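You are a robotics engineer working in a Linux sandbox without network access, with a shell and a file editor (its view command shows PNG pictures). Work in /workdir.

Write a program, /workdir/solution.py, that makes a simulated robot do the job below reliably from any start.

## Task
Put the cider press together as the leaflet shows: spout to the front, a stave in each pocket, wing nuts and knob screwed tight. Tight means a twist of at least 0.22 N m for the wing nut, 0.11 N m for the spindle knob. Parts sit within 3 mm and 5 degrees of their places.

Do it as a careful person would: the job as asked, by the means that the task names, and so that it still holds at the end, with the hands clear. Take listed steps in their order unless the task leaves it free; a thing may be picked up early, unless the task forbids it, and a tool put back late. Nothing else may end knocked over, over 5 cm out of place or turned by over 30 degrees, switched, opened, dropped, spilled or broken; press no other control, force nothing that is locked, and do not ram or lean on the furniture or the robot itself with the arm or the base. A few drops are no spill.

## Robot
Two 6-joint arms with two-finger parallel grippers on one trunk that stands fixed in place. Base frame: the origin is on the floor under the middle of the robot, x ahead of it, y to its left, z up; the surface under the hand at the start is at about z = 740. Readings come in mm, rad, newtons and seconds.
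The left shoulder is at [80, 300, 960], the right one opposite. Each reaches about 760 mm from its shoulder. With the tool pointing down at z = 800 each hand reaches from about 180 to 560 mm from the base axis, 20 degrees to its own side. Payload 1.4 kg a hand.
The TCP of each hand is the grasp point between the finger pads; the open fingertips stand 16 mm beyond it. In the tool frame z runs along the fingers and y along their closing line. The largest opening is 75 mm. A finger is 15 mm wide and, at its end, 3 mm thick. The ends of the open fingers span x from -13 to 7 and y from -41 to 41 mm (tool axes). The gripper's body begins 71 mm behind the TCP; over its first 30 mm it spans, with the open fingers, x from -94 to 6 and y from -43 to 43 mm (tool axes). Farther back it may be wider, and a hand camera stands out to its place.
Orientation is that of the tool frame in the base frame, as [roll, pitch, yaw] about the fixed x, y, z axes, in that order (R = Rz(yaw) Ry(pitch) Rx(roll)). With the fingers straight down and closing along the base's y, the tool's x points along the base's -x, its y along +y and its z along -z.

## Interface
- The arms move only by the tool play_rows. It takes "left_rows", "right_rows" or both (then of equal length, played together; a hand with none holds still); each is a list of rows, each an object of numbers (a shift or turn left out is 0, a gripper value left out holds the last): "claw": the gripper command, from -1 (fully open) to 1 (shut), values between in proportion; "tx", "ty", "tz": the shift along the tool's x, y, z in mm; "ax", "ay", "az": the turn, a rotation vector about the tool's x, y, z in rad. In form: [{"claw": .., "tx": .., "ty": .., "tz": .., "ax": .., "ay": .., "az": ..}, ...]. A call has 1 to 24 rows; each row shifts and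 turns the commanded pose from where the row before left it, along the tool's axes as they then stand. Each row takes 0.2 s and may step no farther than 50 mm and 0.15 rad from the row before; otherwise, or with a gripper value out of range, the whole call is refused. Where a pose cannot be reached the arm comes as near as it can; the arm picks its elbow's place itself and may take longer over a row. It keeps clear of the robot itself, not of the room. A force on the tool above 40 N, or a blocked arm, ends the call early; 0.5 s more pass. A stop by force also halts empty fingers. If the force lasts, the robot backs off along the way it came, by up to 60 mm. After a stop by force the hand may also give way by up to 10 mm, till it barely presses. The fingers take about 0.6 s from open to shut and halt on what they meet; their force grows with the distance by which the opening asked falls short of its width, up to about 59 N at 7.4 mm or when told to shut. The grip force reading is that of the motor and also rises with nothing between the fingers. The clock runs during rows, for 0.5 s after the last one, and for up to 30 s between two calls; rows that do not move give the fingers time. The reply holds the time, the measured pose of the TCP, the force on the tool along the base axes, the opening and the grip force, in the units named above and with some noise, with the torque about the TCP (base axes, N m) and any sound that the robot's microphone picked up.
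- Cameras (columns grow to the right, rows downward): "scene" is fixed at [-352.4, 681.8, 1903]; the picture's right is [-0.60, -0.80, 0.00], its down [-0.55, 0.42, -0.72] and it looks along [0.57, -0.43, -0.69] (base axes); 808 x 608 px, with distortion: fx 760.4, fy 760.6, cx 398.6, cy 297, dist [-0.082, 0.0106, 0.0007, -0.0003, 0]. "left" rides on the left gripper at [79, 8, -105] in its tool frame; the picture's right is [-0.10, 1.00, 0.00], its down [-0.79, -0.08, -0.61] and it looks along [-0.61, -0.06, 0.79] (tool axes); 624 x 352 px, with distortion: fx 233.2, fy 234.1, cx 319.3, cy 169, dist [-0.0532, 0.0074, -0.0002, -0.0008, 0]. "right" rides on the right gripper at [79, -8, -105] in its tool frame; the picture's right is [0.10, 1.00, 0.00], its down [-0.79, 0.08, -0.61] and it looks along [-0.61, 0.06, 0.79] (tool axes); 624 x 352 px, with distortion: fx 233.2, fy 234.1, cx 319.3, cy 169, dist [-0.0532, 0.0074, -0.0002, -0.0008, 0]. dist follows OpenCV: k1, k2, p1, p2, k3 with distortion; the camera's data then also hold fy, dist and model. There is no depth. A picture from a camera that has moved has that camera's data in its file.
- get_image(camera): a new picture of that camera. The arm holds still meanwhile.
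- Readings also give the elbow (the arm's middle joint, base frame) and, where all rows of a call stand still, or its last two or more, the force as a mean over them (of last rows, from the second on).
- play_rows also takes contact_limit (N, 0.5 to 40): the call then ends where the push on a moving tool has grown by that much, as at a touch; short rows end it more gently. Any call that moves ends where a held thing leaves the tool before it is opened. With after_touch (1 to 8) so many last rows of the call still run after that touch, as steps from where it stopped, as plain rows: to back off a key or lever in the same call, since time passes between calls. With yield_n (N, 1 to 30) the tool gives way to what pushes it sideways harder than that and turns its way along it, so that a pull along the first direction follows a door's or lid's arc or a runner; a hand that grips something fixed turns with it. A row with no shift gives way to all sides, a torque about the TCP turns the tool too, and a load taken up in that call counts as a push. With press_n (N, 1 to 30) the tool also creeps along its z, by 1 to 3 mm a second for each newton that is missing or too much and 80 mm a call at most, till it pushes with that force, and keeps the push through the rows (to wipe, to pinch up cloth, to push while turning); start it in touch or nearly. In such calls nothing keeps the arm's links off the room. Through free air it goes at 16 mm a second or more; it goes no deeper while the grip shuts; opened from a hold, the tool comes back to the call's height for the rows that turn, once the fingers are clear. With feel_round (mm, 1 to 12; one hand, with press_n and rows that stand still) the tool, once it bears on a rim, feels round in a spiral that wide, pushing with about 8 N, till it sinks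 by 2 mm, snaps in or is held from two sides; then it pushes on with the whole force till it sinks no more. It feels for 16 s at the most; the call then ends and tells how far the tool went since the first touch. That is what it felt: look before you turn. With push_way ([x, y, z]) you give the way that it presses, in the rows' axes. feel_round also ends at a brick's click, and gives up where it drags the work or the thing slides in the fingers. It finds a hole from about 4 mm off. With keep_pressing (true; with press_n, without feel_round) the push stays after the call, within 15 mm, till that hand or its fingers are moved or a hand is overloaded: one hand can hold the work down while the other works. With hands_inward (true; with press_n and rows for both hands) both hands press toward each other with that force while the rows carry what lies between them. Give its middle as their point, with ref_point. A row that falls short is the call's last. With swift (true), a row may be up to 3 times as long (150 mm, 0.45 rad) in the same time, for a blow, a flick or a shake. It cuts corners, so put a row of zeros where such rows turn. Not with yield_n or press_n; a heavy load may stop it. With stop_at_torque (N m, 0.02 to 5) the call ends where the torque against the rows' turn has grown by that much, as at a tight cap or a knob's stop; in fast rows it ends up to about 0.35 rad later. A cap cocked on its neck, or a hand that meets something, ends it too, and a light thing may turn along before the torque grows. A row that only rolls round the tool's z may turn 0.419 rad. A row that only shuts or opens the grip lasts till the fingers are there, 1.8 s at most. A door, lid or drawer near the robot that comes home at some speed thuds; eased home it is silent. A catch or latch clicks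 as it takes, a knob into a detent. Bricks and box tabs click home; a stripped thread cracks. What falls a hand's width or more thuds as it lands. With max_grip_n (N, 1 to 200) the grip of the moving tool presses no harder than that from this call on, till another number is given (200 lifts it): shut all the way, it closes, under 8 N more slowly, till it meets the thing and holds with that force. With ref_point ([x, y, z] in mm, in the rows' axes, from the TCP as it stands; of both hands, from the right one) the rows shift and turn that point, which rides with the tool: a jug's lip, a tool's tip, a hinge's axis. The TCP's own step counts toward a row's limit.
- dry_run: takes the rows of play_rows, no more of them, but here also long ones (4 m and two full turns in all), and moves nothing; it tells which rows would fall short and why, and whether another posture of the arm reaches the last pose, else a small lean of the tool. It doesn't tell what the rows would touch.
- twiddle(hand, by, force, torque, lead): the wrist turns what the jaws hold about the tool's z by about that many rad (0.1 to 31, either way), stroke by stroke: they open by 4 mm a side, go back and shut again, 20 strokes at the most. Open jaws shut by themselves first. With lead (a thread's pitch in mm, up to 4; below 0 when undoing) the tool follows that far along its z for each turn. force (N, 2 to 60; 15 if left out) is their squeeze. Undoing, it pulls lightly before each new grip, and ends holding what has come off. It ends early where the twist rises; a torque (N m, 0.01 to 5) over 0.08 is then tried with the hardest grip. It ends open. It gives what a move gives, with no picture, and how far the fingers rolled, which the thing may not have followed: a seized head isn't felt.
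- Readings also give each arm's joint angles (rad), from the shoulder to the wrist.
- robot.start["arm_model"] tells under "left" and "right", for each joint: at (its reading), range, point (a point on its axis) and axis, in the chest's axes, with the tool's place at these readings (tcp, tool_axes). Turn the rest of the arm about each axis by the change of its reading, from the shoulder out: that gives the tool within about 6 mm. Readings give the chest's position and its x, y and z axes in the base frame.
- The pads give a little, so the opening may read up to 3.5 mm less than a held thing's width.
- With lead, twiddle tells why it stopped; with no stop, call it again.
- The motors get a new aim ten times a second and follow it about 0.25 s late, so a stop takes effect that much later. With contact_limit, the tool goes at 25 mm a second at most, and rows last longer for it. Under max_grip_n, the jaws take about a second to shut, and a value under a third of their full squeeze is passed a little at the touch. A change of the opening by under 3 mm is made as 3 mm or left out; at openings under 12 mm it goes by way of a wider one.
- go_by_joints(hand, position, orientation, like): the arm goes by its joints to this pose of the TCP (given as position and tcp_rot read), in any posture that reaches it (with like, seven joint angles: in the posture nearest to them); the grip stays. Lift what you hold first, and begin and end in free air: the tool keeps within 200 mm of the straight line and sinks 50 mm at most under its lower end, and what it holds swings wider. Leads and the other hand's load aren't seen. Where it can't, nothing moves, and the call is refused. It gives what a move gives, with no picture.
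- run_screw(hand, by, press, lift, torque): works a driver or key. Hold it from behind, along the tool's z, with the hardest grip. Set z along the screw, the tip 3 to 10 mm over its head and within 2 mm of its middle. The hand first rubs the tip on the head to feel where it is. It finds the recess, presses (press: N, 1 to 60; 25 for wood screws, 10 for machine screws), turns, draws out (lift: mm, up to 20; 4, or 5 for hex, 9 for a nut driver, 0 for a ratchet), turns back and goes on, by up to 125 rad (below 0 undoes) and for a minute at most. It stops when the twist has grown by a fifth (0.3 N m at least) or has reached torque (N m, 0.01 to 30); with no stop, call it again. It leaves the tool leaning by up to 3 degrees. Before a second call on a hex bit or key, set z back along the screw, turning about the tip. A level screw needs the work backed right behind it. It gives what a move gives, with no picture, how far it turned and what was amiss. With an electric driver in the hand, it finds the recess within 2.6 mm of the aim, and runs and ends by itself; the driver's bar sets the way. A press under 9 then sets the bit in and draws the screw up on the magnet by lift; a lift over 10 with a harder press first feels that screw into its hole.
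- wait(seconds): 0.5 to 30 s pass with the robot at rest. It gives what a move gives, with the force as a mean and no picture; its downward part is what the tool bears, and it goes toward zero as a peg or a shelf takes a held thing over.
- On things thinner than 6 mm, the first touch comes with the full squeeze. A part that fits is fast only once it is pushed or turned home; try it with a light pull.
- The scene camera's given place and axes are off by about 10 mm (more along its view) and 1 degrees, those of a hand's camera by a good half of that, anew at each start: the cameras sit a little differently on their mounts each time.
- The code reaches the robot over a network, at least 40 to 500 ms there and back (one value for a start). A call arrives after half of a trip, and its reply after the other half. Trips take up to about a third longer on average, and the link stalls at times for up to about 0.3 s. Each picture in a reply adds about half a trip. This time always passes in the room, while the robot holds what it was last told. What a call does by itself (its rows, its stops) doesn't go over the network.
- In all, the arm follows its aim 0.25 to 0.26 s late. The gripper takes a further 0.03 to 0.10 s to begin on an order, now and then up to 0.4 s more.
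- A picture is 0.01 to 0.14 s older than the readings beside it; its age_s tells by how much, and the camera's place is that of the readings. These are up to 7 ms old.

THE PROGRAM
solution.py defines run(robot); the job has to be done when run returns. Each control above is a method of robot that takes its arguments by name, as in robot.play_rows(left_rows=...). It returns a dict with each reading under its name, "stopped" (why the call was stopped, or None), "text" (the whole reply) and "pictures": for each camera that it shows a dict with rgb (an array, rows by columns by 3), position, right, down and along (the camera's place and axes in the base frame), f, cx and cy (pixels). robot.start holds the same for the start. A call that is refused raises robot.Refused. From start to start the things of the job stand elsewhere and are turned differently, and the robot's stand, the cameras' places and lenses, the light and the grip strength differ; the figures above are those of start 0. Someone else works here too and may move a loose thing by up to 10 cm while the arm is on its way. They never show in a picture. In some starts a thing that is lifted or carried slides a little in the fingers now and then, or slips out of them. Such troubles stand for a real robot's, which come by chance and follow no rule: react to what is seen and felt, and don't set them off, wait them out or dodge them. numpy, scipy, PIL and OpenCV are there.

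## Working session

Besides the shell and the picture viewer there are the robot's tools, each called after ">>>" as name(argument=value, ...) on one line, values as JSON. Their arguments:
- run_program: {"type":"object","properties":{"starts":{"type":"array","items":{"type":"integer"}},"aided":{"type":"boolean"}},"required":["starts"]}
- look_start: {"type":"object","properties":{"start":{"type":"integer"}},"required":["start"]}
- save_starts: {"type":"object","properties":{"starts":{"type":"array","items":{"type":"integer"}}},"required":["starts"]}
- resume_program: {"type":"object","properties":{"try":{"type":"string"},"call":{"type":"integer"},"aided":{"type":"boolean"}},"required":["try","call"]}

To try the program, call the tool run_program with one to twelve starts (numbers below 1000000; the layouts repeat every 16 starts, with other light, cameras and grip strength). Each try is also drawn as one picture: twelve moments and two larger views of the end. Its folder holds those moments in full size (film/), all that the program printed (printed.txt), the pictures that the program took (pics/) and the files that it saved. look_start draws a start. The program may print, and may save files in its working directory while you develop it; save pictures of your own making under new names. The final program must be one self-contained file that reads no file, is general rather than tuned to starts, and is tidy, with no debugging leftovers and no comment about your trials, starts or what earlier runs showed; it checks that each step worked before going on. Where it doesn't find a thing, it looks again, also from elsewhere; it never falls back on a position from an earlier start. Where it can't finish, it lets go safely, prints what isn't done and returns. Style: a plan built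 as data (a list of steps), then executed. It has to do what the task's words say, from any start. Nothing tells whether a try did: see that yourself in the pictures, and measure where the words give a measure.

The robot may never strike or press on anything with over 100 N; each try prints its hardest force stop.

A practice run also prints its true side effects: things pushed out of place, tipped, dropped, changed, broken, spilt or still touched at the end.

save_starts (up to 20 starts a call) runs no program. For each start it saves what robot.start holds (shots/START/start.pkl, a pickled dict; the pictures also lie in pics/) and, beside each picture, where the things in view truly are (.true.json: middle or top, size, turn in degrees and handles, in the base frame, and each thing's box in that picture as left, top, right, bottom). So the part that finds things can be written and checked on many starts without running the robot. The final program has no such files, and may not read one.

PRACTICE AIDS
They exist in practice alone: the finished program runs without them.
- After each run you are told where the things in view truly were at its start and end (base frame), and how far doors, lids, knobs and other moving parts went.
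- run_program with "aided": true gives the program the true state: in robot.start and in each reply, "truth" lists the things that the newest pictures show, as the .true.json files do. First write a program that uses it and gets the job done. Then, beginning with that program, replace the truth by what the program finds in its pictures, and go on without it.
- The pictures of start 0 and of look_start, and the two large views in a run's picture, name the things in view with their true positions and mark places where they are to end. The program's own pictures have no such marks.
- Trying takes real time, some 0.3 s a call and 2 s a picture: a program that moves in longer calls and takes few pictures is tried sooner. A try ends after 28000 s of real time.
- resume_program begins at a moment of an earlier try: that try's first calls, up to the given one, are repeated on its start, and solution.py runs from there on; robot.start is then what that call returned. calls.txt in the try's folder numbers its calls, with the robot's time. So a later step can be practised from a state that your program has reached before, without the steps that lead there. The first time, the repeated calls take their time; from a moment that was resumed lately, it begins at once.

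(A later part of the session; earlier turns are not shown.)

```bash
cd /workdir && md5sum solution.py dev/solution_054.py && ls runs | tail -20 && cat dev/t91.py && cat dev/t92.py
```

```text
10696488ad8c6471a8f36ec3d2baf35c  solution.py
10696488ad8c6471a8f36ec3d2baf35c  dev/solution_054.py
053_start147
053_start153
053_start155
053_start157
053_start158
053_start172
054_start159
054_start160
054_start161
054_start162
054_start163
054_start164
054_start165
055_start166
055_start167
055_start168
055_start169
055_start170
055_start171
055_start173
"""The last picture that each run's program took (upright), enlarged round the press."""
import sys,glob,json,cv2,numpy as np
ims=[]
for run in sys.argv[1:]:
    d='/workdir/runs/'+run.replace(':','_start');f=max(glob.glob(d+'/pics/*.png'),key=lambda p:int(p.split('/')[-1].split('_')[0]))
    im=cv2.imread(f);j=json.load(open(f[:-3]+'json'))
    if j['down'][2]>0: im=im[::-1,::-1].copy()
    im=cv2.resize(im[60:352,112:512],None,fx=1.6,fy=1.6,interpolation=cv2.INTER_CUBIC);cv2.putText(im,run+' '+f.split('/')[-1],(5,16),0,.5,(0,255,255));ims.append(im)
while len(ims)%3: ims.append(ims[0]*0)
cv2.imwrite('/workdir/view/a.png',np.vstack([np.hstack(ims[k:k+3]) for k in range(0,len(ims),3)]))
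"""The last close view of each nut: RUN@x,y (the press's axis)."""
import sys,glob,json,cv2,numpy as np
ims=[]
for arg in sys.argv[1:]:
    run,xy=arg.split('@');x,y=map(float,xy.split(','))
    d='/workdir/runs/'+run.replace(':','_start');fs=sorted(glob.glob(d+'/pics/*.png'),key=lambda p:-int(p.split('/')[-1].split('_')[0]))
    for s in (1,-1):
        P=np.array([x,y+102*s,950])
        for f in fs:
            j=json.load(open(f[:-3]+'json'));c=np.array([j['right'],j['down'],j['along']])@(P-j['position'])
            if c[2]<30 or np.linalg.norm(c)>200: continue
            u=c[:2]/c[2]*j['f']+(j['cx'],j['cy'])
            if abs(u[0]-319)<70 and 40<u[1]<300:
                im=cv2.getRectSubPix(cv2.imread(f),(130,130),tuple(map(float,u)))
                if j['down'][2]>0: im=im[::-1,::-1].copy()
                im=cv2.resize(im,None,fx=2.4,fy=2.4,interpolation=cv2.INTER_CUBIC);cv2.putText(im,run[4:]+' '+f.split('/')[-1],(5,16),0,.5,(0,0,255));ims.append(im);break
        else: ims.append(np.zeros((312,312,3),np.uint8))
while len(ims)%6: ims.append(ims[0]*0)
cv2.imwrite('/workdir/view/a.png',np.vstack([np.hstack(ims[k:k+6]) for k in range(0,len(ims),6)]))
```

```bash
cd /workdir && python dev/t91.py 055:166 055:167 055:169 055:170 055:171 055:173 && cp view/a.png view/b.png && python dev/t92.py 055:166@495,100 055:167@445,150 055:169@545,0 055:170@445,0 055:171@445,0 055:173@545,50
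```

```text
(no output)
```

View /workdir/view/b.png

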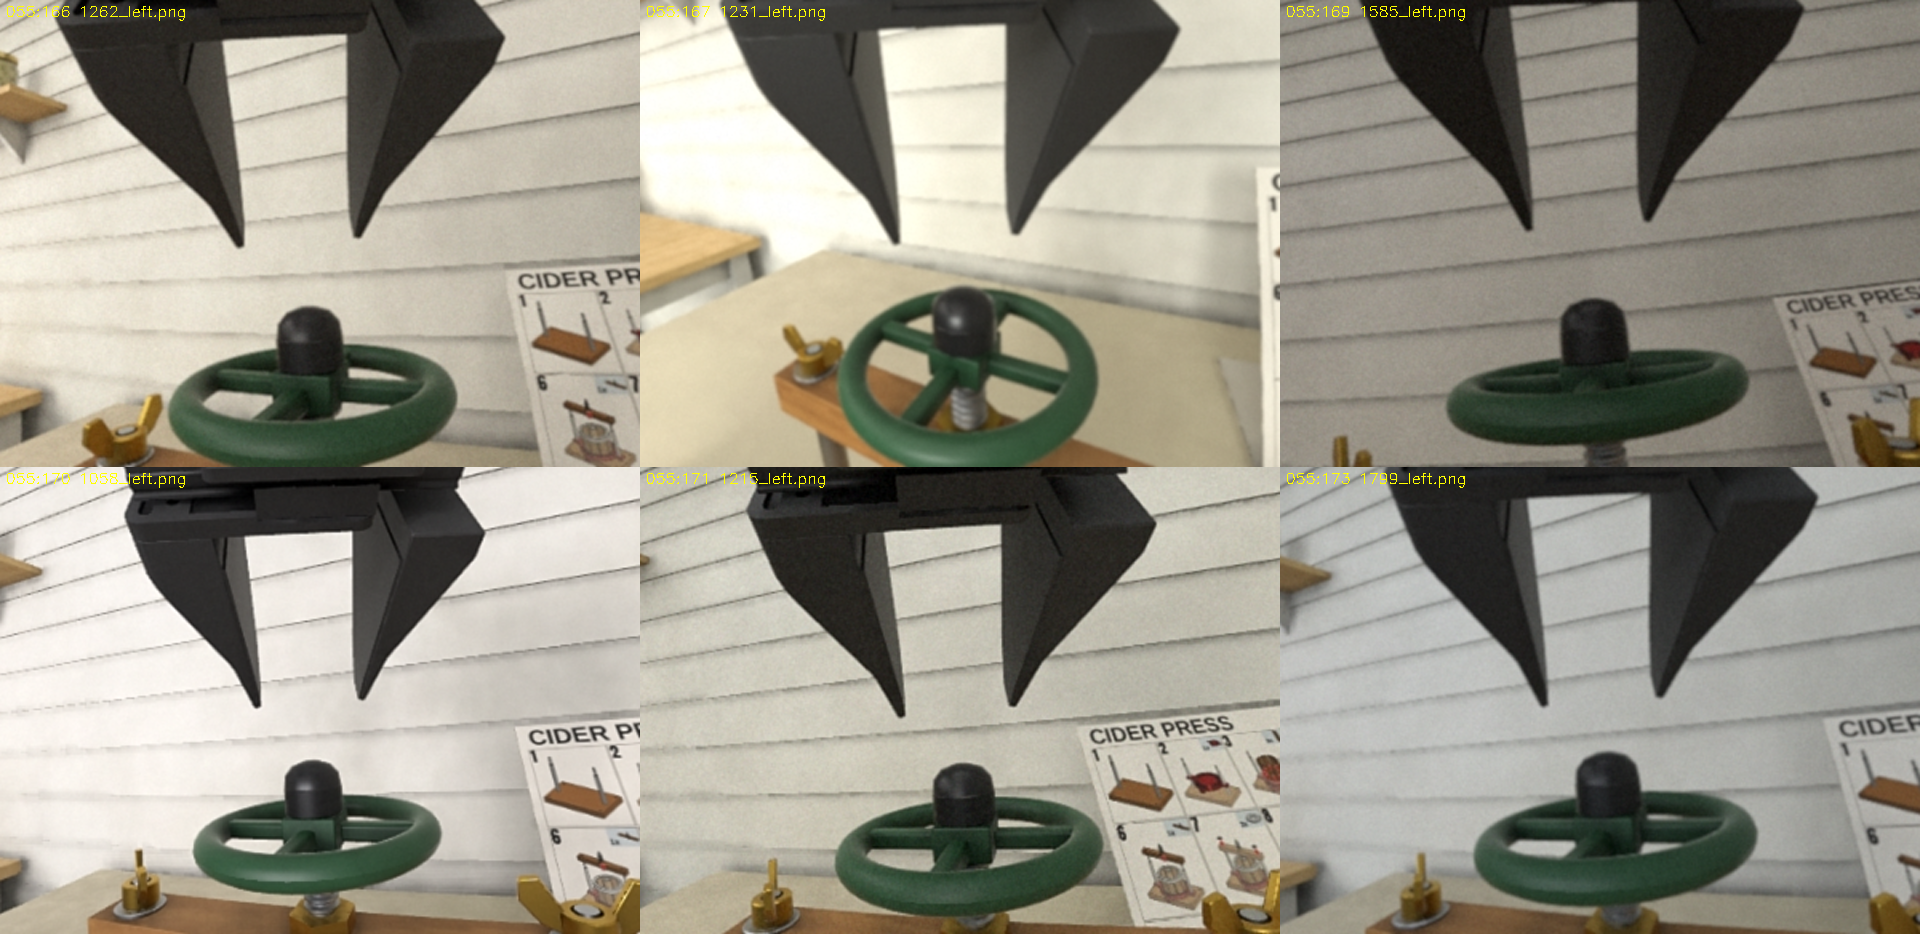

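View /workdir/view/a.png

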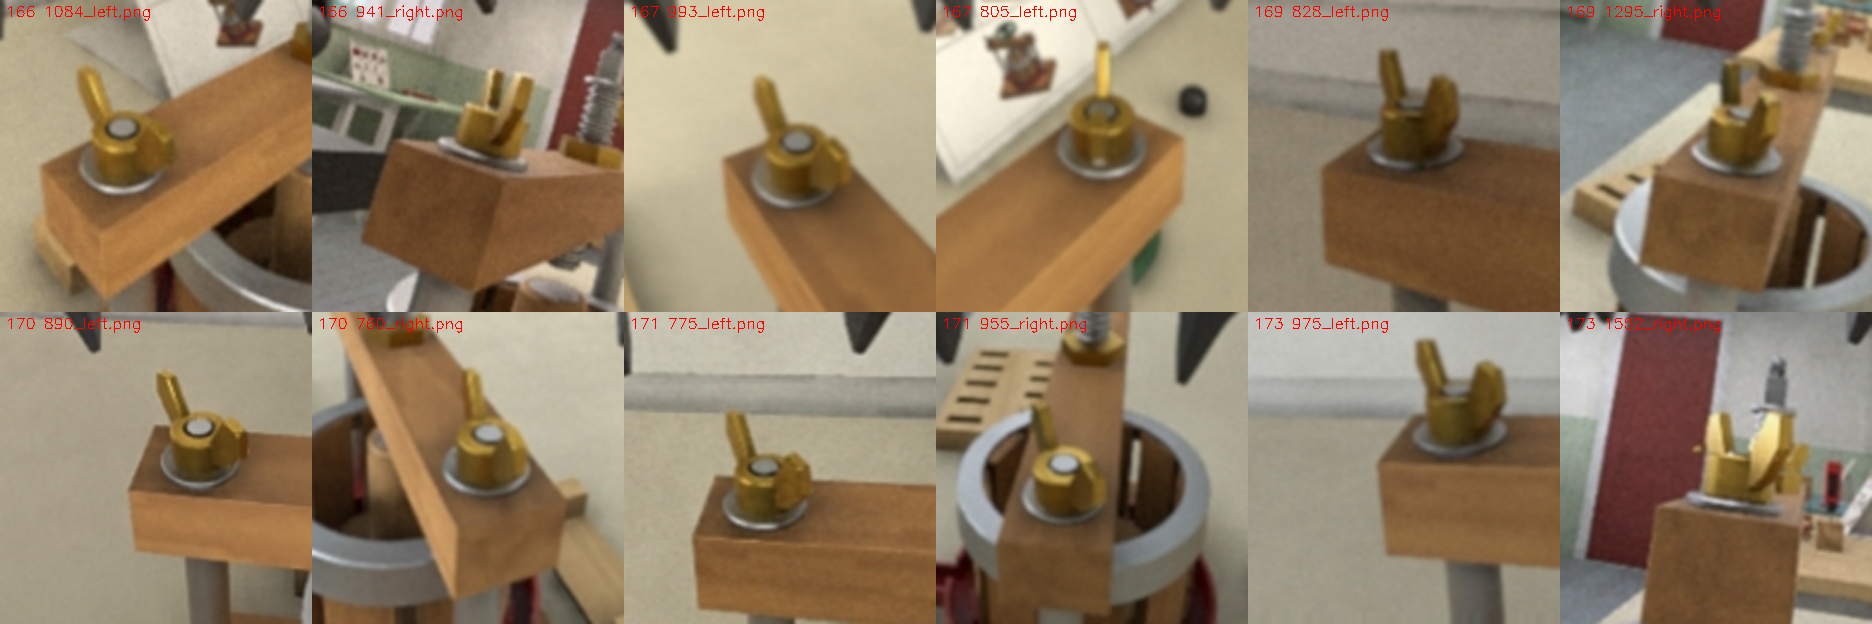

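```bash
cd /workdir && cat runs/055_start168/printed.txt | tail -30; ls runs/055_start168; wc -l runs/055_start168/calls.txt; wc -l src/*.py solution.py; cat src/o_handle.py
```

```text
908 s: the yoke has slipped out of the fingers
958 s: the yoke is not where it was
978 s: the yoke is not where it was
1005 s: the yoke is not where it was
1028 s: the yoke is not where it was
1051 s: the yoke is not where it was
1071 s: the yoke is not where it was
1093 s: the yoke is not where it was
1117 s: the yoke is not where it was
1141 s: the yoke is not where it was
1141 s: giving up (Mishap('the yoke is not in its place')); not done: yoke, washer, washer, nut, nut, nut, nut, wheel, knob
calls.txt
film
film.png
pics
printed.txt
solution.py
497 runs/055_start168/calls.txt
   215 src/a_geom.py
    38 src/a_hue.py
   141 src/b_mesh.py
    86 src/c_hand.py
   208 src/d_vision.py
    99 src/e_parts.py
   227 src/f_belief.py
    17 src/g_paint.py
   308 src/h_sight.py
   161 src/i_grips.py
   215 src/j_plan.py
   111 src/k_paths.py
   149 src/l_arms.py
    53 src/m_steps.py
   171 src/n_look.py
   277 src/o_handle.py
   109 src/p_screw.py
   275 src/q_job.py
  2894 solution.py
  5754 total
# ---------------------------------------------------------------- taking and putting

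# Where a held thing may wait beside or above the height from which it comes down.
STANDOFFS = np.array([(r * math.cos(a), r * math.sin(a), z) for z in (16, 8, 0)
                      for r, a in ((0, 0), *((20, a) for a in degrees(0, 330, 30)))])
# How a thing may have been nudged where it lies, and how it may have slid between the pads, a little or far.
NUDGED = spread((9, 9, 1), (1, 1, 9))
SLID, SLID_FAR = spread((5, 0.3, 5), (1.5, 9, 1.5)), spread((15, 1, 15), (8, 25, 8))


def mating_points(name):
    """Where a thing first meets its place."""
    height = {"pan": 12.0, "yoke": 18.0}.get(kind_of(name))
    return np.array([(0, y, height) for y in (-POST_Y, POST_Y)] if height else [(0, 0, 0.0)])


def points_round(pose, name):
    """Points that an onlooker should see of a thing at a pose and of what it goes onto or into."""
    around = [(r * math.cos(a), r * math.sin(a), z) for r, z in ((20, 4), (20, -9)) for a in degrees(0, 300, 60)]
    body = shape_of(name).cloud()
    mating = (mating_points(name)[:, None] + around).reshape(-1, 3)
    return apply(pose, np.r_[mating, body[::len(body) // 16 + 1] * 1.05])


def give_of(name):
    """How much more than usual a thing creeps between the pads, by its weight."""
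    return 0.3 + WEIGHTS[kind_of(name)] / 4


class Handler(Scout):
    """Arms that take things and put them in their places."""

    def __init__(self, robot):
        super().__init__(robot)
        self.grips = {}

    def play(self, hand, aims, opening=None, **options):
        done = super().play(hand, aims, opening, **options)
        for name in self.belief.children(hand):
            if self.belief.opening[hand] < EMPTY:
                self.belief.hang(name, None)
                self.belief.lose(name)
                raise Mishap(f"the {name} has slipped out of the fingers")
        return done

    def sight(self, name, hand, first):
        """See a thing with a hand's camera; at the first sight it, or its holder, may have been nudged."""
        belief = self.belief
        loose = belief.parent[name] if belief.parent[name] in CONTENTS else name
        belief.loosen(name, spread(0.5, 0.5))
        view = self.look(hand, skip=[loose, *belief.children(loose)])
        seen = view.match(loose, slack=belief.own_axes(loose, NUDGED, shift(*belief.middle(loose))) if first else None)
        if not (seen if loose == name else view.match(name, slack=PERCHED)):
            raise Mishap(f"the {name} is not where it was")

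    def fetch(self, name, hand, grip):
        """Take a thing, lift it clear, and see how it sits in the fingers."""
        self.grasp(name, hand, grip)
        belief, grip, rise = self.belief, self.grips[hand], lift_for(self.belief, name)
        belief.hang(name, hand)
        belief.local[name] = belief.local[name] @ grip.pose @ inv(grip.settled)
        belief.loosen(name, spread((0.6, 3, 0.6), (3, 1.5 * give_of(name), 3)), belief.pose(hand) @ shift(*PAD))
        into, askew = adjoint(grip.settled @ shift(*PAD)), grip.square or 50
        between_pads = spread((50, 0.3 if grip.square else 0.6, 50), (askew, 50, askew))
        belief.pin(name, hand, inv(grip.settled), into @ between_pads @ into.T)
        self.steer(hand, moved(belief.pose(hand), rise * UP), 8)
        self.see_hold(name, hand)

    def grasp(self, name, hand, grip, without=()):
        """Take hold of a thing, checking by eye where it lies and by the opening that it is held."""
        belief = self.belief

        def tool(far=0.0):
            pose = belief.pose(name) @ grip.pose
            return moved(pose, far * way_out(pose))

        planned = tool()
        self.make_way(hand, [planned, tool(BACK_OFF)], grip.opening)
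        self.travel(hand, belief.joints_to_read(hand, tool(BACK_OFF)), grip.opening)
        for far in (22, 0):
            self.sight(name, hand, far > 0)
            if grip.dip:
                grip = min(table_grips(kind_of(name), belief.pose(name)), default=grip,
                           key=lambda other: gap(planned, belief.pose(name) @ other.pose)[1])
            if np.greater(gap(planned, tool()), (10, 0.2)).any():
                raise Mishap(f"the {name} has moved")
            if Room(belief, hand, [name, *without], False).clearance(tool()[None], grip.opening)[0] < -3.5:
                raise Mishap(f"the hand has no room at the {name}")
            if not self.steer(hand, tool(far), 12) or not far and not self.home_in(hand, tool()):
                raise Mishap(f"the hand is held back on its way to the {name}")
        if grip.dip:
            self.steer(hand, moved(tool(), -grip.dip * UP), 2, push=-UP)
        width = self.shut(hand)
        self.grips[hand] = grip._replace(width=width)
        if not max(grip.width - 4, EMPTY) < width < grip.width + (1.5 if grip.firm else 6):
            raise Mishap(f"the fingers closed to {width} mm on the {name}")

    def drag(self, name, hand, tool, pull):
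        """Pull a ring nearer with the shut fingers hooked inside its rim."""
        belief, hook = self.belief, inv(self.belief.pose(name)) @ tool
        self.make_way(hand, [tool, moved(tool, pull)], 0)
        self.travel(hand, belief.joints_to_read(hand, moved(tool, 25 * UP)), 0)
        self.sight(name, hand, True)
        self.steer(hand, belief.pose(name) @ hook, 8)
        self.steer(hand, moved(belief.pose(name) @ hook, pull), 8, push=NO_PUSH)
        belief.local[name] = moved(belief.local[name], pull * (1 - 10 / length(pull)))
        belief.loosen(name, spread((8, 8, 0), (0, 0, 15)))
        self.steer(hand, moved(belief.pose(hand), 35 * UP - 8 * unit(pull)), 12)

    def see_hold(self, name, camera, *others, odds=15.0):
        """See how a thing sits in the fingers; the answer says whether the camera made it out."""
        belief, hand = self.belief, self.belief.parent[name]
        pads, grip = belief.pose(hand) @ shift(*PAD), self.grips[hand]
        belief.loosen(name, spread((0.5, 0.05, 0.5), (0.1, 1, 0.1)) * give_of(name) ** 2, pads)
        if abs(belief.opening[hand] - grip.width) > 2:
            self.grips[hand], odds = grip._replace(width=belief.opening[hand], firm=False), 3.0
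        view = self.look(camera, *others, skip=[name], most=2)
        slides = ((SLID, 1), (SLID_FAR, 1.5)) if camera == hand or shape_of(name).radius > 40 else ((SLID, 1),)
        return any(view.match(name, slack=belief.own_axes(name, slack, pads), odds=more * odds)
                   for slack, more in slides)

    def check_hold(self, name, camera, *others, odds=15.0):
        """The same, where a hold that has changed much calls for a new plan."""
        hand = self.belief.parent[name]
        planned = self.grips[hand]
        seen = self.see_hold(name, camera, *others, odds=odds)
        changed = np.greater(gap(inv(planned.settled), self.belief.local[name]), (15, 6 * DEG)).any()
        if planned.firm and (changed or not self.grips[hand].firm):
            raise Mishap(f"the {name} has shifted in the fingers")
        return seen

    def tool_for(self, name, place, height=0.0):
        """The tool's pose with which the held thing is that far above its place."""
        return moved(self.belief.pose(place.parent) @ place.pose @ inv(self.belief.local[name]), height * UP)

    def off(self, name, place):
        """How a thing is off its place, in the axes of that place."""
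        return six_of(inv(self.belief.pose(place.parent) @ place.pose) @ self.belief.pose(name))

    def put(self, name, place):
        """Carry a held thing to a place, bring it down there and let go of it."""
        belief, hand = self.belief, self.belief.parent[name]
        self.grips[hand] = self.grips[hand]._replace(settled=inv(belief.local[name]))
        width = self.grips[hand].width
        self.make_way(hand, [self.tool_for(name, place, height) for height in (0, place.rise)], width)
        tools = np.array([moved(self.tool_for(name, place, place.rise), way) for way in STANDOFFS])
        joints = belief.joints_to_read(hand, tools)
        worth = np.minimum(Room(belief, hand).clearance(tools, width, held_points(belief, hand)), 12)
        worth += 300 * np.minimum(joint_room(joints) - LEAST_ROOM, 0)
        worth += STANDOFFS[:, 2] / 8 - np.hypot(*STANDOFFS.T[:2]) / 6
        self.travel(hand, joints[worth.argmax()])
        self.check_hold(name, hand)
        if place.twist:
            self.start_thread(name, place)
        elif place.final:
            self.insert(name, place)
            self.lower(name, place)
            self.check_hold(name, OTHER[hand], place.parent, odds=9)
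            if length(self.off(name, place)[:2]) > 7:
                raise Mishap(f"the {name} is beside its place")
        else:
            self.steer(hand, self.tool_for(name, place, 5), 14, push=NO_PUSH)
        if place.final and name in CENTRED:
            place = place._replace(pose=on_axis(belief, place.pose))
            self.home_in(hand, self.tool_for(name, place, self.off(name, place)[2] + 1), 0.8, LEVEL)
        if not place.drop:
            self.steer(hand, self.tool_for(name, place, -1), 4, push=-belief.load(hand)[0] * UP)
        self.let_go(name, place)

    def align(self, name, place, height, attempt):
        """Bring a thing to a height above its place, by the hand's own camera and by the other's.

        After a failed attempt the other camera looks from elsewhere, and a slide in the fingers is sooner believed.
        """
        belief, hand = self.belief, self.belief.parent[name]
        self.steer(hand, self.tool_for(name, place, height + 3))
        self.check_hold(name, hand, place.parent)
        seated = belief.joints_to_read(hand, self.tool_for(name, place))
        low = arm_shapes(belief.links_at(hand, seated), FULL_OPENING / 2)
        for unlike in (hand, OTHER[hand])[::-1 if attempt % 2 else 1]:
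            sight = belief.pose(name)[:3, 3] - belief.pose(unlike + " camera")[:3, 3]
            if not self.take_post(OTHER[hand], points_round(belief.pose(name), name), sight, low, unlike == hand):
                break
            if self.check_hold(name, OTHER[hand], place.parent, odds=4 if attempt else 9):
                break
        self.steer(hand, self.tool_for(name, place, height))
        self.home_in(hand, self.tool_for(name, place, height), ways=(1, 1, 0.3))

    def insert(self, name, place):
        """Get a thing started in or on its place: straight in, else feeling round with a light touch."""
        hand, entry = self.belief.parent[name], place.rise - HOVER
        for attempt in range(4):
            self.align(name, place, entry + 3, attempt)
            self.steer(hand, self.tool_for(name, place, entry - 6), 1.5, push=NO_PUSH)
            for radius in (2.5, 4.5):
                if self.off(name, place)[2] < entry - 3:
                    return
                self.feel_round(name, place, entry - 1, radius)
            if self.off(name, place)[2] < entry - 3:
                return
            self.steer(hand, self.tool_for(name, place, place.rise), push=NO_PUSH)
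        raise Mishap(f"the {name} does not go in")

    def lower(self, name, place):
        """Take a started thing down in stages, working it free where it catches; the last bit it may slide alone."""
        hand, radii, goal = self.belief.parent[name], [2, 3, 4, 5, 3, 5], np.inf
        while goal and (height := self.off(name, place)[2]) > 3:
            goal = height - 35 if height > 45 else height - 14 if height > 17 else 0
            self.steer(hand, self.tool_for(name, place, goal), 8 if height > 45 else 3, push=NO_PUSH)
            while (height := self.off(name, place)[2]) > goal + (6.5 if name in CENTRED else 3):
                if not radii:
                    if height < min(place.rise - HOVER - 6, 15):
                        return
                    raise Mishap(f"the {name} sticks {height:.0f} mm above its place")
                self.feel_round(name, place, height - 1, radii.pop(0))
                if len(radii) % 2 == 0:
                    self.check_hold(name, OTHER[hand], place.parent, odds=4)
                self.steer(hand, self.tool_for(name, place, goal), 3, push=NO_PUSH)

    def feel_round(self, name, place, height, radius):
        """Slide a thing round in a spiral under a light push, turning it to and fro, and then try it deeper."""
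        belief, hand = self.belief, self.belief.parent[name]
        part = np.linspace(0, 1, 22)
        ways = np.c_[np.cos(part * 6 * PI), np.sin(part * 6 * PI), 0 * part] * (0.2 + 0.8 * part[:, None]) * radius
        yaws = np.sin(part * 4 * PI) * part * min(radius / shape_of(name).radius, 0.07)
        middle, axis = belief.reading_for(hand, self.tool_for(name, place, height)), belief.local[name]
        tools = [moved(middle @ axis @ turn(2, yaw) @ inv(axis), way) for way, yaw in zip(ways, yaws)]
        self.drive(hand, joints_for(hand, np.array([*tools, middle, moved(middle, -4 * UP)])), push=-0.8 * UP)
        if place.parent in PARTS:
            belief.loosen(place.parent, spread((0.4, 0.4, 0), (0, 0, 0.2)))

    def start_thread(self, name, place):
        """Press a nut or knob on its thread and turn it, till a light pull no longer lifts it."""
        hand = self.belief.parent[name]
        turned = [place._replace(pose=place.pose @ turn(2, -angle)) for angle in np.linspace(0, place.twist, 10)]
        for attempt in range(6):
            self.align(name, place, place.rise - HOVER + 3, attempt)
            self.steer(hand, self.tool_for(name, place), 1.5, push=-1.5 * UP)
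            if attempt:
                self.feel_round(name, place, 0, 1.5 + 0.5 * attempt)
            self.trace(hand, [self.tool_for(name, each) for each in turned], -2.5 * UP)
            low = self.belief.pose(hand)
            self.steer(hand, moved(low, 8 * UP), 2, push=NO_PUSH)
            if self.belief.pose(hand)[2, 3] - low[2, 3] < 4.5:
                self.steer(hand, low, push=NO_PUSH)
                return
        raise Mishap(f"the {name} does not catch its thread")

    def let_go(self, name, place):
        """Open the fingers, draw back, and see where the thing has come to rest."""
        belief, hand = self.belief, self.belief.parent[name]
        belief.hang(name, place.parent)
        self.release(hand)
        belief.loosen(name, spread(1.5, 2))
        if not place.twist:
            belief.local[name] = shift(z=-place.drop) @ belief.local[name]
            belief.loosen(name, spread(4, 4))
            play = spread((1, 1, 0.4), (1.2, 1.2, 4)) if place.final else spread((4, 4, 1), (2, 2, 4))
            level = shift(*belief.pose(name)[:3, 3])
            belief.pin(name, place.parent, shift(z=-place.drop) @ place.pose, belief.own_axes(name, play, level))
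            if lean_of(place.pose) > 0.7:
                belief.loosen(name, RESTS[kind_of(name)][-1][2] / 4)
        self.back_off(hand)
        if not self.look(hand, skip=[name]).match(name, slack=ASTRAY) and not self.inspect(name):
            raise Mishap(f"the {name} is not seen where it was let go")

    def release(self, hand):
        """Take the load out of the arm's aim and, as that takes effect, open the fingers where they have room."""
        belief, tool, room = self.belief, self.belief.pose(hand), Room(self.belief, hand)
        tools = np.array([moved(tool, far * way_out(tool)) for far in (0, 10, 25)])
        opening = max(np.minimum(self.grips.pop(hand).opening + np.arange(0, 17, 4), FULL_OPENING),
                      key=lambda wide: room.distances(apply(tools, finger_points(wide))).min() + wide / 100)
        self.drive(hand, np.array([belief.joints[hand]] * 2), opening, NO_PUSH, claw_row=1)

    def back_off(self, hand):
        tool = self.belief.pose(hand)
        self.steer(hand, moved(tool, BACK_OFF * way_out(tool)), 15)
```

```bash
cd /workdir && cat src/n_look.py src/q_job.py
```

```text
# ---------------------------------------------------------------- getting about and looking

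SOUGHT = ("leaflet", "pan", "wheel", "base", "rack", "plate", "hoop", "yoke", "cradle", "rest", *NUTS, "knob")
# Postures that leave the scene camera a free view, and poses (of the left hand) that overlook the table.
PARKED = {hand: np.array([85 * SIDE[hand], -15, 125, 65, 0, 0]) * DEG for hand in HANDS}
LOOKOUTS = (((330, 370, 1020), 15, 15), ((340, 250, 1080), -15, 22), ((340, 150, 1010), -35, 12))
# How far a thing may be off and still count as seen where it was believed to be.
ASTRAY = spread(5, 6)


def lookout(hand, point, heading, tilt):
    return joints_for(hand, tool_pose(np.multiply(point, (1, SIDE[hand], 1)), heading * SIDE[hand] * DEG, tilt * DEG))


class Scout(Arms):
    """Arms that find their way and look at things."""

    def travel(self, hand, joints, opening=None):
        """Go to a posture by a free path; the other arm makes way if it must."""
        wide = self.belief.opening[hand] if opening is None else opening
        path = find_path(self.belief, hand, joints, wide)
        if path is None and find_path(self.belief, hand, joints, wide, False) is not None:
            self.go(OTHER[hand], REST[OTHER[hand]])
            path = find_path(self.belief, hand, joints, wide)
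        if path is None:
            raise Mishap(f"the {hand} arm finds no free path")
        if not self.follow(hand, path[1:], opening):
            raise Mishap(f"the {hand} arm was stopped on its way: {self.reply['stopped']}")

    def go(self, hand, joints):
        """Go to a posture if there is a free path; the answer says whether the arm is there."""
        if length(self.belief.joints[hand] - joints) < 0.1:
            return True
        path = find_path(self.belief, hand, joints, self.belief.opening[hand])
        return path is not None and self.follow(hand, path[1:])

    def make_way(self, hand, tools, opening):
        """Send the other arm to rest if it stands near any of the poses that this hand is to take."""
        room = Room(self.belief, hand)
        room.items = room.items[-1 - len(LIMBS):]
        if room.clearance(np.array(tools), opening, held_points(self.belief, hand)).min() < PATH_ROOM:
            self.go(OTHER[hand], REST[OTHER[hand]])

    def look(self, camera, *wanted, skip=(), most=3):
        """Take a picture and learn from it; a loose thing that is plainly gone from its spot is sought around it."""
        view = self.view(camera)
        view.correct(wanted, skip, most)
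        if any(fit.good for fit in view.fits.values()):
            for name, fit in list(view.fits.items()):
                if fit.seen > 60 and fit.support < 0.25 and name in SOUGHT[1:] and self.belief.parent[name] is None:
                    self.seek(name, [view], self.belief.middle(name)[:2, None] + (-150, 150))
        return view

    def survey(self):
        """Learn the cameras' mounts, the table and where every thing is."""
        unfitted = {hand for hand in HANDS if not View(self.belief, hand, self.reply["pictures"][hand]).fit_mount(hand)}
        for hand in HANDS:
            self.follow(hand, [np.r_[self.belief.joints[hand][0], REST[hand][1:]], PARKED[hand]])
        scene = self.view("scene")
        scene.learn_tint()
        scene.find_table()
        views = [self.seek_missing(scene)]
        for pose in LOOKOUTS:
            for hand in HANDS:
                self.follow(hand, [lookout(hand, *pose)])
                view = self.view(hand)
                if hand in unfitted and view.fit_mount(hand):
                    unfitted.remove(hand)
                if pose is LOOKOUTS[0]:
                    view.learn_tint()
                view.correct(most=8)
                views.append(self.seek_missing(view))
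        scene = self.view("scene")
        scene.correct(most=8)
        for name in SOUGHT[1:]:
            self.seek(name, [*views, scene])
        if "base" not in self.belief.local:
            self.find("base")
        self.belief.table = self.belief.pose("base")[:2, 3:] + TABLE_ROUND_BASE

    def seek(self, name, views, area=None):
        """Seek a thing in some views; where it was believed to be it stays, unless they show it elsewhere."""
        search, known = Search(self.belief, name), name in self.belief.local
        for view in views:
            search.add(view)
        if known:
            search.propose(None, self.belief.pose(name), spread(2, 2))
        if not known or search.guesses[0].merit < BEYOND_DOUBT:
            for view in views:
                search.scan(view, area)
        if (best := search.best()) and not (known and search.alike(best.pose, self.belief.pose(name))):
            search.settle()

    def seek_missing(self, view):
        for name in SOUGHT:
            if name not in self.belief.local:
                self.seek(name, [view])
        return view

    def free_hands(self, point):
        """The hands that hold nothing, the one nearer to a point first."""
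        return sorted((hand for hand in HANDS if not self.belief.children(hand)),
                      key=lambda hand: length(shoulder(hand) - point))

    def take_post(self, hand, points, unlike=None, keep_off=(), stay=True, steep=False):
        """Bring a hand's camera to where it sees some points, from aside of a line of sight if one is given."""
        for joints in find_views(self.belief, hand, points, unlike, keep_off, steep)[:5]:
            if joints is None:
                if stay:
                    return True
            elif (path := find_path(self.belief, hand, joints, FULL_OPENING)) is not None:
                if self.follow(hand, path[1:], FULL_OPENING):
                    return True
                self.go(hand, REST[hand])
                break
        return False

    def inspect(self, name, slack=ASTRAY, steep=False):
        """Look at a thing afresh; the answer says whether it is seen about where it is believed to be."""
        belief = self.belief
        points, middle = apply(belief.pose(name), shape_of(name).cloud()), belief.middle(name)
        points = points[::len(points) // 40 + 1]
        for hand in self.free_hands(middle):
            if self.take_post(hand, points, middle - belief.pose(hand + " camera")[:3, 3], (), False, steep):
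                if self.look(hand, skip=[name]).match(name, slack=slack):
                    return True
        return False

    def search_views(self, near):
        """Ever more views of the table, beginning with those of a spot above it and of the table below that."""
        ring = np.array([(math.cos(a), math.sin(a), 0) for a in degrees(0, 330, 30)])
        unknown = [(boxes("table", ((-90, 90), (-90, 90), (0, 100))), shift(*near[:2], TABLE))]
        for points in (near + 30 * ring + 10 * UP, np.r_[near[:2], TABLE + 30] + 100 * ring):
            for hand in self.free_hands(near):
                if self.take_post(hand, points, keep_off=unknown):
                    yield self.look(hand)
        for hand in HANDS:
            self.go(hand, PARKED[hand])
        yield self.look("scene", most=8)
        for pose, hand in itertools.product(LOOKOUTS, self.free_hands(near)):
            if self.go(hand, lookout(hand, *pose)):
                yield self.look(hand, most=6)

    def perches(self, name):
        """Where a thing may sit other than on the table: in its holder, or in its place in the press."""
        found = [(holder, pose) for holder, held in CONTENTS.items() if name in held for pose in held.values()]
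        step = next((step for step in PLAN if step.name == kind_of(name)), None)
        if step and (step.on == "base" or self.belief.parent.get(step.on) == "base"):
            found += [(step.on, seat @ stand(0, 0, z, yaw)) for seat in step.seats
                      for z in ((0, step.entry - 2) if step.name in THREADED else (0,))
                      for yaw in (step.yaws[:12] if step.name == "nut" else step.yaws[:1])]
        return [(parent, pose) for parent, pose in found if parent in self.belief.local]

    def find(self, name):
        """Search for a thing that is not where it was believed to be, or that was never seen."""
        belief = self.belief
        if (holder := belief.parent.get(name)) in CONTENTS and not self.inspect(holder):
            self.find(holder)
        near = belief.middle(name) if name in belief.local else np.r_[belief.table.mean(1), TABLE]
        near[2] = max(near[2], TABLE)
        search = Search(belief, name)
        for parent, local in self.perches(name):
            search.propose(parent, local, PERCHED)
        for view in self.search_views(near):
            search.add(view)
            search.scan(view)
            if name in PARTS:
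                search.scan(view, near[:2, None] + (-150, 150), FLOORS[1:])
            if len(search.views) > 1 and search.settle() and self.inspect(name):
                return
        raise Mishap(f"the {name} is nowhere to be seen")
# ---------------------------------------------------------------- the job

ATTEMPTS = 10
EASY = 7.0
# How far apart the spare places are in each wider search, and the cost up to which that search is not needed.
SPARE_ROUNDS = ((100, 14), (55, 45))
# How much less room than usual will do when nothing else does.
LEEWAY = 2.0
# How a seated part may have moved within its play.
JOGGED = spread((1.5, 1.5, 0.2), (0.3, 0.3, 2))


def seat_under(belief, name, step, seats, above=2.5):
    """The seat on which a thing sits, no more than so far above it, or None.

    Down at that height and that near, it can only be in its pocket or on its posts.
    """
    pose, height = inv(belief.pose(step.on)) @ belief.pose(name), shape_of(name).middle[2]
    for seat in seats:
        off = inv(seat) @ pose
        askew = min(abs(wrap(yaw_of(off) - yaw)) for yaw in step.yaws)
        if length(off[:2, 3]) < 8 and -4 < off[2, 3] < above and lean_of(off) < 5 * DEG + 1 / height and askew < 0.3:
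            return seat
    return None


def middle_of_play(belief, name):
    """Where a seated part had best be: on the press's axis, and the wheel square on its spindle."""
    pose = belief.local[name]
    return on_axis(belief, pose) if name in CENTRED else pose @ turn(2, -wrap(yaw_of(pose), PI / 2))


def strays(belief, name):
    """How far a seated part is from that, as a share of what is safe."""
    pose = belief.local[name]
    if name in CENTRED:
        return max(length(pose[:2, 3]), length((belief.local["pan"] @ pose)[:2, 3])) / CENTRED[name]
    return abs(wrap(yaw_of(pose), PI / 2)) / (2.8 * DEG)


class Job(Fitter):
    """The steps of the plan, each tried again after a mishap."""

    def __init__(self, robot):
        super().__init__(robot)
        self.seated, self.free_seats, self.started, self.failed, self.at_work = [], {}, [], [], None

    def say(self, text):
        print(f"{self.reply['time_s']:.0f} s: {text}")

    def do(self, step):
        """Carry out one step.  A step that tightens takes up a screw that an earlier one has started."""
        self.failed, self.at_work = [], None
        if step.torque and self.started:
            name, seat = self.started.pop()
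            self.seated.remove(name)
            self.free_seats[step.name].append(seat)
        for _ in range(ATTEMPTS):
            try:
                if self.at_work:
                    self.recover(self.at_work)
                self.fit(step)
                break
            except (Mishap, self.robot.Refused) as mishap:
                self.say(mishap)
        else:
            raise Mishap(f"the {step.name} is not in its place")
        for name in step.trued:
            self.true_up(name)

    def choose(self, step):
        """The thing for a step: the one at work, else the nearest of its kind that stands and is easily taken there."""
        belief = self.belief
        names = [name for name in PARTS if kind_of(name) == step.name and name not in self.seated]
        for name in (step.on, *names):
            if name not in belief.local:
                holders = [holder for holder, held in CONTENTS.items() if name in held and holder not in belief.local]
                self.find(holders[0] if holders else name)
        names.sort(key=lambda name: belief.pose(name)[0, 3])
        upright = [name for name in names if lean_of(belief.pose(name)) < 0.7]
        if step.name not in self.free_seats:
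            ordered = step.name == "stave"
            self.free_seats[step.name] = pocket_order(belief, names[-1], step) if ordered else list(step.seats)
        names, costs = [self.at_work] if self.at_work in names else upright or names, []
        if len(names) == 1:
            return names[0]
        while len(costs) < len(names) and min(costs, default=np.inf) > EASY:
            found = Transfers(belief, names[len(costs)], seat_places(step, self.next_seats(step))).search()
            costs.append(found.cost if found else 100)
        return names[np.argmin(costs)]

    def next_seats(self, step):
        return self.free_seats[step.name][:1 if step.name == "stave" else None]

    def fit(self, step):
        """Bring a step's thing to its seat unless it is there, screw it down if need be, and see that it sits right."""
        belief, name = self.belief, self.choose(step)
        self.clear_way(step, name)
        free, seats = self.free_seats[step.name], self.next_seats(step)
        above = step.entry + 1 if step.name in THREADED else 2.5
        if belief.parent[name] in HANDS or seat_under(belief, name, step, seats, above) is None:
            later_seats = seat_places(step._replace(drops=step.drops[:1]), free[len(seats):])
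            self.bring(name, seat_places(step, seats), later_seats)
        if seat_under(belief, name, step, seats, above) is None:
            self.inspect(name)
        if (seat := seat_under(belief, name, step, seats, above)) is None:
            raise Mishap(f"the {name} does not sit right")
        belief.hang(name, step.on)
        if step.torque:
            self.at_work = name
            self.screw_down(name, seat, step.torque)
            if seat_under(belief, name, step, [seat]) is None:
                raise Mishap(f"the {name} is tight above its seat")
        if step.name in THREADED and not step.torque:
            self.started.append((name, seat))
        else:
            sits, play = seat @ turn(2, yaw_of(inv(seat) @ belief.local[name])), 3 if name in CENTRED else 0.8
            belief.loosen(name, spread(max(gap(sits, belief.local[name])[0] - 2, 0), 0))
            belief.pin(name, step.on, sits, spread((play, play, 0.4), (2, 2, 90)))
        free[:] = [other for other in free if other is not seat]
        self.seated.append(name)

    def true_up(self, name):
        """See that a seated part is near the middle of its play; while it is not, take it and slide it there."""
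        belief, tried = self.belief, []
        for attempt in range(5):
            try:
                belief.loosen(name, JOGGED)
                for safe in (0.7, 1):
                    if self.inspect(name, 4 * JOGGED, steep=True) and strays(belief, name) < safe + attempt / 20:
                        return
                place = Place(belief.parent[name], middle_of_play(belief, name), 0.0, final=True)
                found = Transfers(belief, name, [place], failed=tried, without=STAVES, lift=0.0).search()
                if found is None or attempt == 4:
                    break
                tried.append((found.hand, found.grip, None))
                opening = found.grip.opening + 4 + 2 * min(gap(belief.local[name], place.pose)[0], 4)
                self.adjust(name, found.hand, found.grip._replace(firm=False, opening=opening))
            except (Mishap, self.robot.Refused) as mishap:
                self.say(mishap)
                self.get_clear()
        self.say(f"the {name} may be off its place")

    def adjust(self, name, hand, grip):
        """Take hold of a seated part and slide it to the middle of its play without lifting it."""
        belief = self.belief
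        self.grasp(name, hand, grip, STAVES)
        for _ in range(2):
            belief.loosen(name, JOGGED)
            self.look(hand, name)
            hold = inv(belief.pose(hand)) @ belief.pose(name)
            belief.local[name] = middle_of_play(belief, name)
            self.slide(hand, belief.pose(name) @ inv(hold), hold[:3, 3], WEIGHTS[name])
        self.steer(hand, belief.pose(hand), push=NO_PUSH)
        self.release(hand)
        self.back_off(hand)

    def clear_way(self, step, name):
        """Move aside any loose part that lies where this step's thing is to come down."""
        belief = self.belief
        way = np.concatenate([apply(belief.pose(step.on) @ seat @ shift(z=z), shape_of(name).cloud())
                              for seat in step.seats for z in range(0, 60, 10)])
        for other in belief.things():
            if other in PARTS and other not in (name, *self.seated) and belief.parent[other] is None:
                if shape_of(other).distances(apply(inv(belief.pose(other)), way)).min() < 15:
                    self.bring(other, spare_places(belief, other, belief.middle(step.on), 70))

    def bring(self, name, goals, vias=()):
        """Take a thing to one of some places, by way of the table or some others if one grip will not do."""
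        belief, self.at_work = self.belief, name
        for _ in range(10):
            held, transfer = self.grips.get(belief.parent[name]), self.find_transfer(name, goals, vias)
            if transfer is None and not held and self.open_up(name, goals):
                continue
            if (transfer := transfer or self.find_transfer(name, goals, vias, LEEWAY)) is None:
                if held:
                    self.set_aside(name)
                raise Mishap(f"no grip takes the {name} to its place")
            self.failed.append((transfer.hand, transfer.grip, transfer.place if held else None))
            if held:
                self.put(name, transfer.place)
            else:
                self.fetch(name, transfer.hand, transfer.grip)
            self.failed.pop()
            if held and any(transfer.place is goal for goal in goals):
                return
        raise Mishap(f"the {name} does not get to its place")

    def find_transfer(self, name, goals, vias, leeway=0.0):
        """The first transfer of a way to the goals; spare places are sought only if the direct way is poor."""
        belief = self.belief
        transfers = functools.partial(Transfers, belief, name, goals, failed=self.failed, leeway=leeway,
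                                      held=self.grips.get(belief.parent[name]))
        found = transfers().search()
        for apart, good in SPARE_ROUNDS:
            if found is None or found.cost > good:
                found = transfers().search([*vias, *spare_places(belief, name, apart=apart)]) or found
        return found

    def set_aside(self, name):
        """Set a held thing down anywhere on the table; the answer says whether there is a place for it."""
        belief = self.belief
        found = Transfers(belief, name, spare_places(belief, name, apart=55), failed=self.failed, leeway=LEEWAY,
                          held=self.grips[belief.parent[name]]._replace(firm=False)).search()
        if found:
            self.failed.append((found.hand, found.grip, found.place))
            self.put(name, found.place)
        return found is not None

    def open_up(self, name, goals):
        """No grip will do: move aside a loose part that is in the hand's way, or pull the thing nearer, if possible."""
        belief = self.belief
        near = {other: length(belief.middle(other) - belief.middle(name)) - shape_of(other).radius
                for other in belief.children(None) if other in PARTS and other != name}
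        for other in sorted((other for other in near if near[other] < 120), key=near.get):
            if Transfers(belief, name, goals, without=[other]).search(spare_places(belief, name)):
                self.bring(other, spare_places(belief, other, belief.middle(name)))
                self.at_work = name
                return True
        if hook := kind_of(name) in HOOKS and find_hook(belief, name):
            self.drag(name, *hook)
            if not self.inspect(name):
                self.find(name)
        return bool(hook)

    def recover(self, name):
        """After a mishap: get clear, and see where the thing at work is now."""
        belief = self.belief
        if (hand := belief.parent.get(name)) in HANDS:
            self.steer(hand, moved(belief.pose(hand), lift_for(belief, name) * UP), 8)
            self.see_hold(name, hand)
            return
        self.get_clear()
        if belief.is_lost(name) or not self.inspect(name):
            self.find(name)

    def get_clear(self):
        """Open fingers that have shut in vain, and draw back a hand that is close to something."""
        belief = self.belief
        for hand in HANDS:
            if hand in self.grips:
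                self.release(hand)
            if Room(belief, hand, (), False).clearance(belief.pose(hand)[None], belief.opening[hand])[0] < 8:
                self.back_off(hand)

    def withdraw(self):
        """Set down whatever is still held, and take both hands well away."""
        for hand in HANDS:
            for name in self.belief.children(hand):
                try:
                    self.bring(name, spare_places(self.belief, name))
                except (Mishap, self.robot.Refused):
                    self.steer(hand, moved(self.belief.pose(hand), -300 * UP), contact_limit=10)
                    self.play(hand, [self.aim[hand]], FULL_OPENING)
                    self.belief.forget(name)
                    self.back_off(hand)
        for hand in HANDS:
            if not self.go(hand, REST[hand]):
                self.back_off(hand)


def run(robot):
    job, left = Job(robot), list(PLAN)
    try:
        job.survey()
        while left:
            job.do(left[0])
            left.pop(0)
        job.say("the press is put together")
    except Exception as trouble:
        job.say(f"giving up ({trouble!r}); not done: {', '.join(step.name for step in left)}")
    try:
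        job.withdraw()
    except (Mishap, robot.Refused) as mishap:
        job.say(f"the hands may not be clear: {mishap}")
```

```bash
cd /workdir && grep -n "" runs/055_start168/calls.txt | sed -n 385,497p | cut -c1-170; ls runs/055_start168/pics | grep png | sort -n | tail -50
```

```text
385:385 819.1 s play_rows
386:386 819.2 s get_image
387:387 821.2 s play_rows
388:388 822.7 s play_rows
389:389 822.9 s get_image
390:390 824.5 s play_rows
391:391 825.3 s play_rows
392:392 826.1 s play_rows
393:393 826.2 s get_image
394:394 827.9 s play_rows
395:395 828.7 s play_rows
396:396 829.5 s play_rows
397:397 830.8 s play_rows
398:398 832.6 s play_rows
399:399 838.8 s play_rows
400:400 842.0 s play_rows
401:401 842.1 s get_image
402:402 849.2 s play_rows
403:403 854.6 s play_rows
404:404 856.0 s play_rows
405:405 856.1 s get_image
406:406 862.5 s play_rows
407:407 865.7 s play_rows
408:408 865.9 s get_image
409:409 872.8 s play_rows
410:410 876.0 s play_rows
411:411 876.2 s get_image
412:412 886.7 s play_rows
413:413 888.9 s play_rows
414:414 889.0 s get_image
415:415 891.2 s play_rows
416:416 891.3 s get_image
417:417 892.9 s play_rows
418:418 893.9 s play_rows
419:419 895.0 s play_rows
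420:420 896.5 s play_rows
421:421 898.2 s play_rows
422:422 898.3 s get_image
423:423 904.9 s play_rows
424:424 905.9 s play_rows
425:425 908.1 s play_rows
426:426 909.5 s play_rows
427:427 913.1 s play_rows
428:428 914.3 s play_rows
429:429 914.4 s get_image
430:430 928.3 s play_rows
431:431 929.4 s play_rows
432:432 930.6 s play_rows
433:433 930.8 s get_image
434:434 946.5 s play_rows
435:435 946.6 s get_image
436:436 950.7 s play_rows
437:437 951.9 s play_rows
438:438 952.0 s get_image
439:439 957.6 s play_rows
440:440 957.7 s get_image
441:441 963.6 s play_rows
442:442 963.7 s get_image
443:443 967.3 s play_rows
444:444 967.4 s get_image
445:445 978.1 s play_rows
446:446 978.2 s get_image
447:447 984.0 s play_rows
448:448 985.2 s play_rows
449:449 985.3 s get_image
450:450 988.8 s play_rows
451:451 990.0 s play_rows
452:452 991.4 s play_rows
453:453 991.5 s get_image
454:454 1004.6 s play_rows
455:455 1004.7 s get_image
456:456 1010.8 s play_rows
457:457 1010.9 s get_image
458:458 1014.4 s play_rows
459:459 1014.5 s get_image
460:460 1028.0 s play_rows
461:461 1028.1 s get_image
462:462 1034.0 s play_rows
463:463 1034.1 s get_image
464:464 1037.4 s play_rows
465:465 1037.5 s get_image
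466:466 1050.6 s play_rows
467:467 1050.9 s get_image
468:468 1054.9 s play_rows
469:469 1055.0 s get_image
470:470 1058.6 s play_rows
471:471 1058.7 s get_image
472:472 1070.8 s play_rows
473:473 1070.9 s get_image
474:474 1074.3 s play_rows
475:475 1074.4 s get_image
476:476 1077.9 s play_rows
477:477 1079.2 s play_rows
478:478 1079.3 s get_image
479:479 1093.2 s play_rows
480:480 1093.3 s get_image
481:481 1099.0 s play_rows
482:482 1099.1 s get_image
483:483 1102.3 s play_rows
484:484 1103.5 s play_rows
485:485 1103.6 s get_image
486:486 1117.0 s play_rows
487:487 1117.1 s get_image
488:488 1122.9 s play_rows
489:489 1123.0 s get_image
490:490 1126.4 s play_rows
491:491 1126.5 s get_image
492:492 1140.7 s play_rows
493:493 1140.8 s get_image
494:494 1146.8 s play_rows
495:495 1148.0 s play_rows
496:496 1153.5 s play_rows
497:497 1154.7 s play_rows
389_left.png
391_left.png
396_left.png
399_left.png
402_left.png
404_right.png
412_right.png
416_left.png
418_left.png
422_left.png
425_left.png
427_left.png
430_left.png
434_left.png
442_left.png
447_left.png
450_left.png
453_left.png
456_left.png
458_left.png
464_left.png
472_left.png
476_right.png
478_left.png
481_right.png
484_left.png
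486_left.png
488_right.png
490_left.png
493_left.png
497_right.png
499_left.png
502_left.png
504_right.png
506_left.png
508_left.png
510_right.png
512_left.png
514_left.png
516_right.png
519_left.png
521_left.png
524_right.png
526_left.png
528_left.png
531_right.png
533_left.png
535_left.png
537_right.png
540_left.png
```

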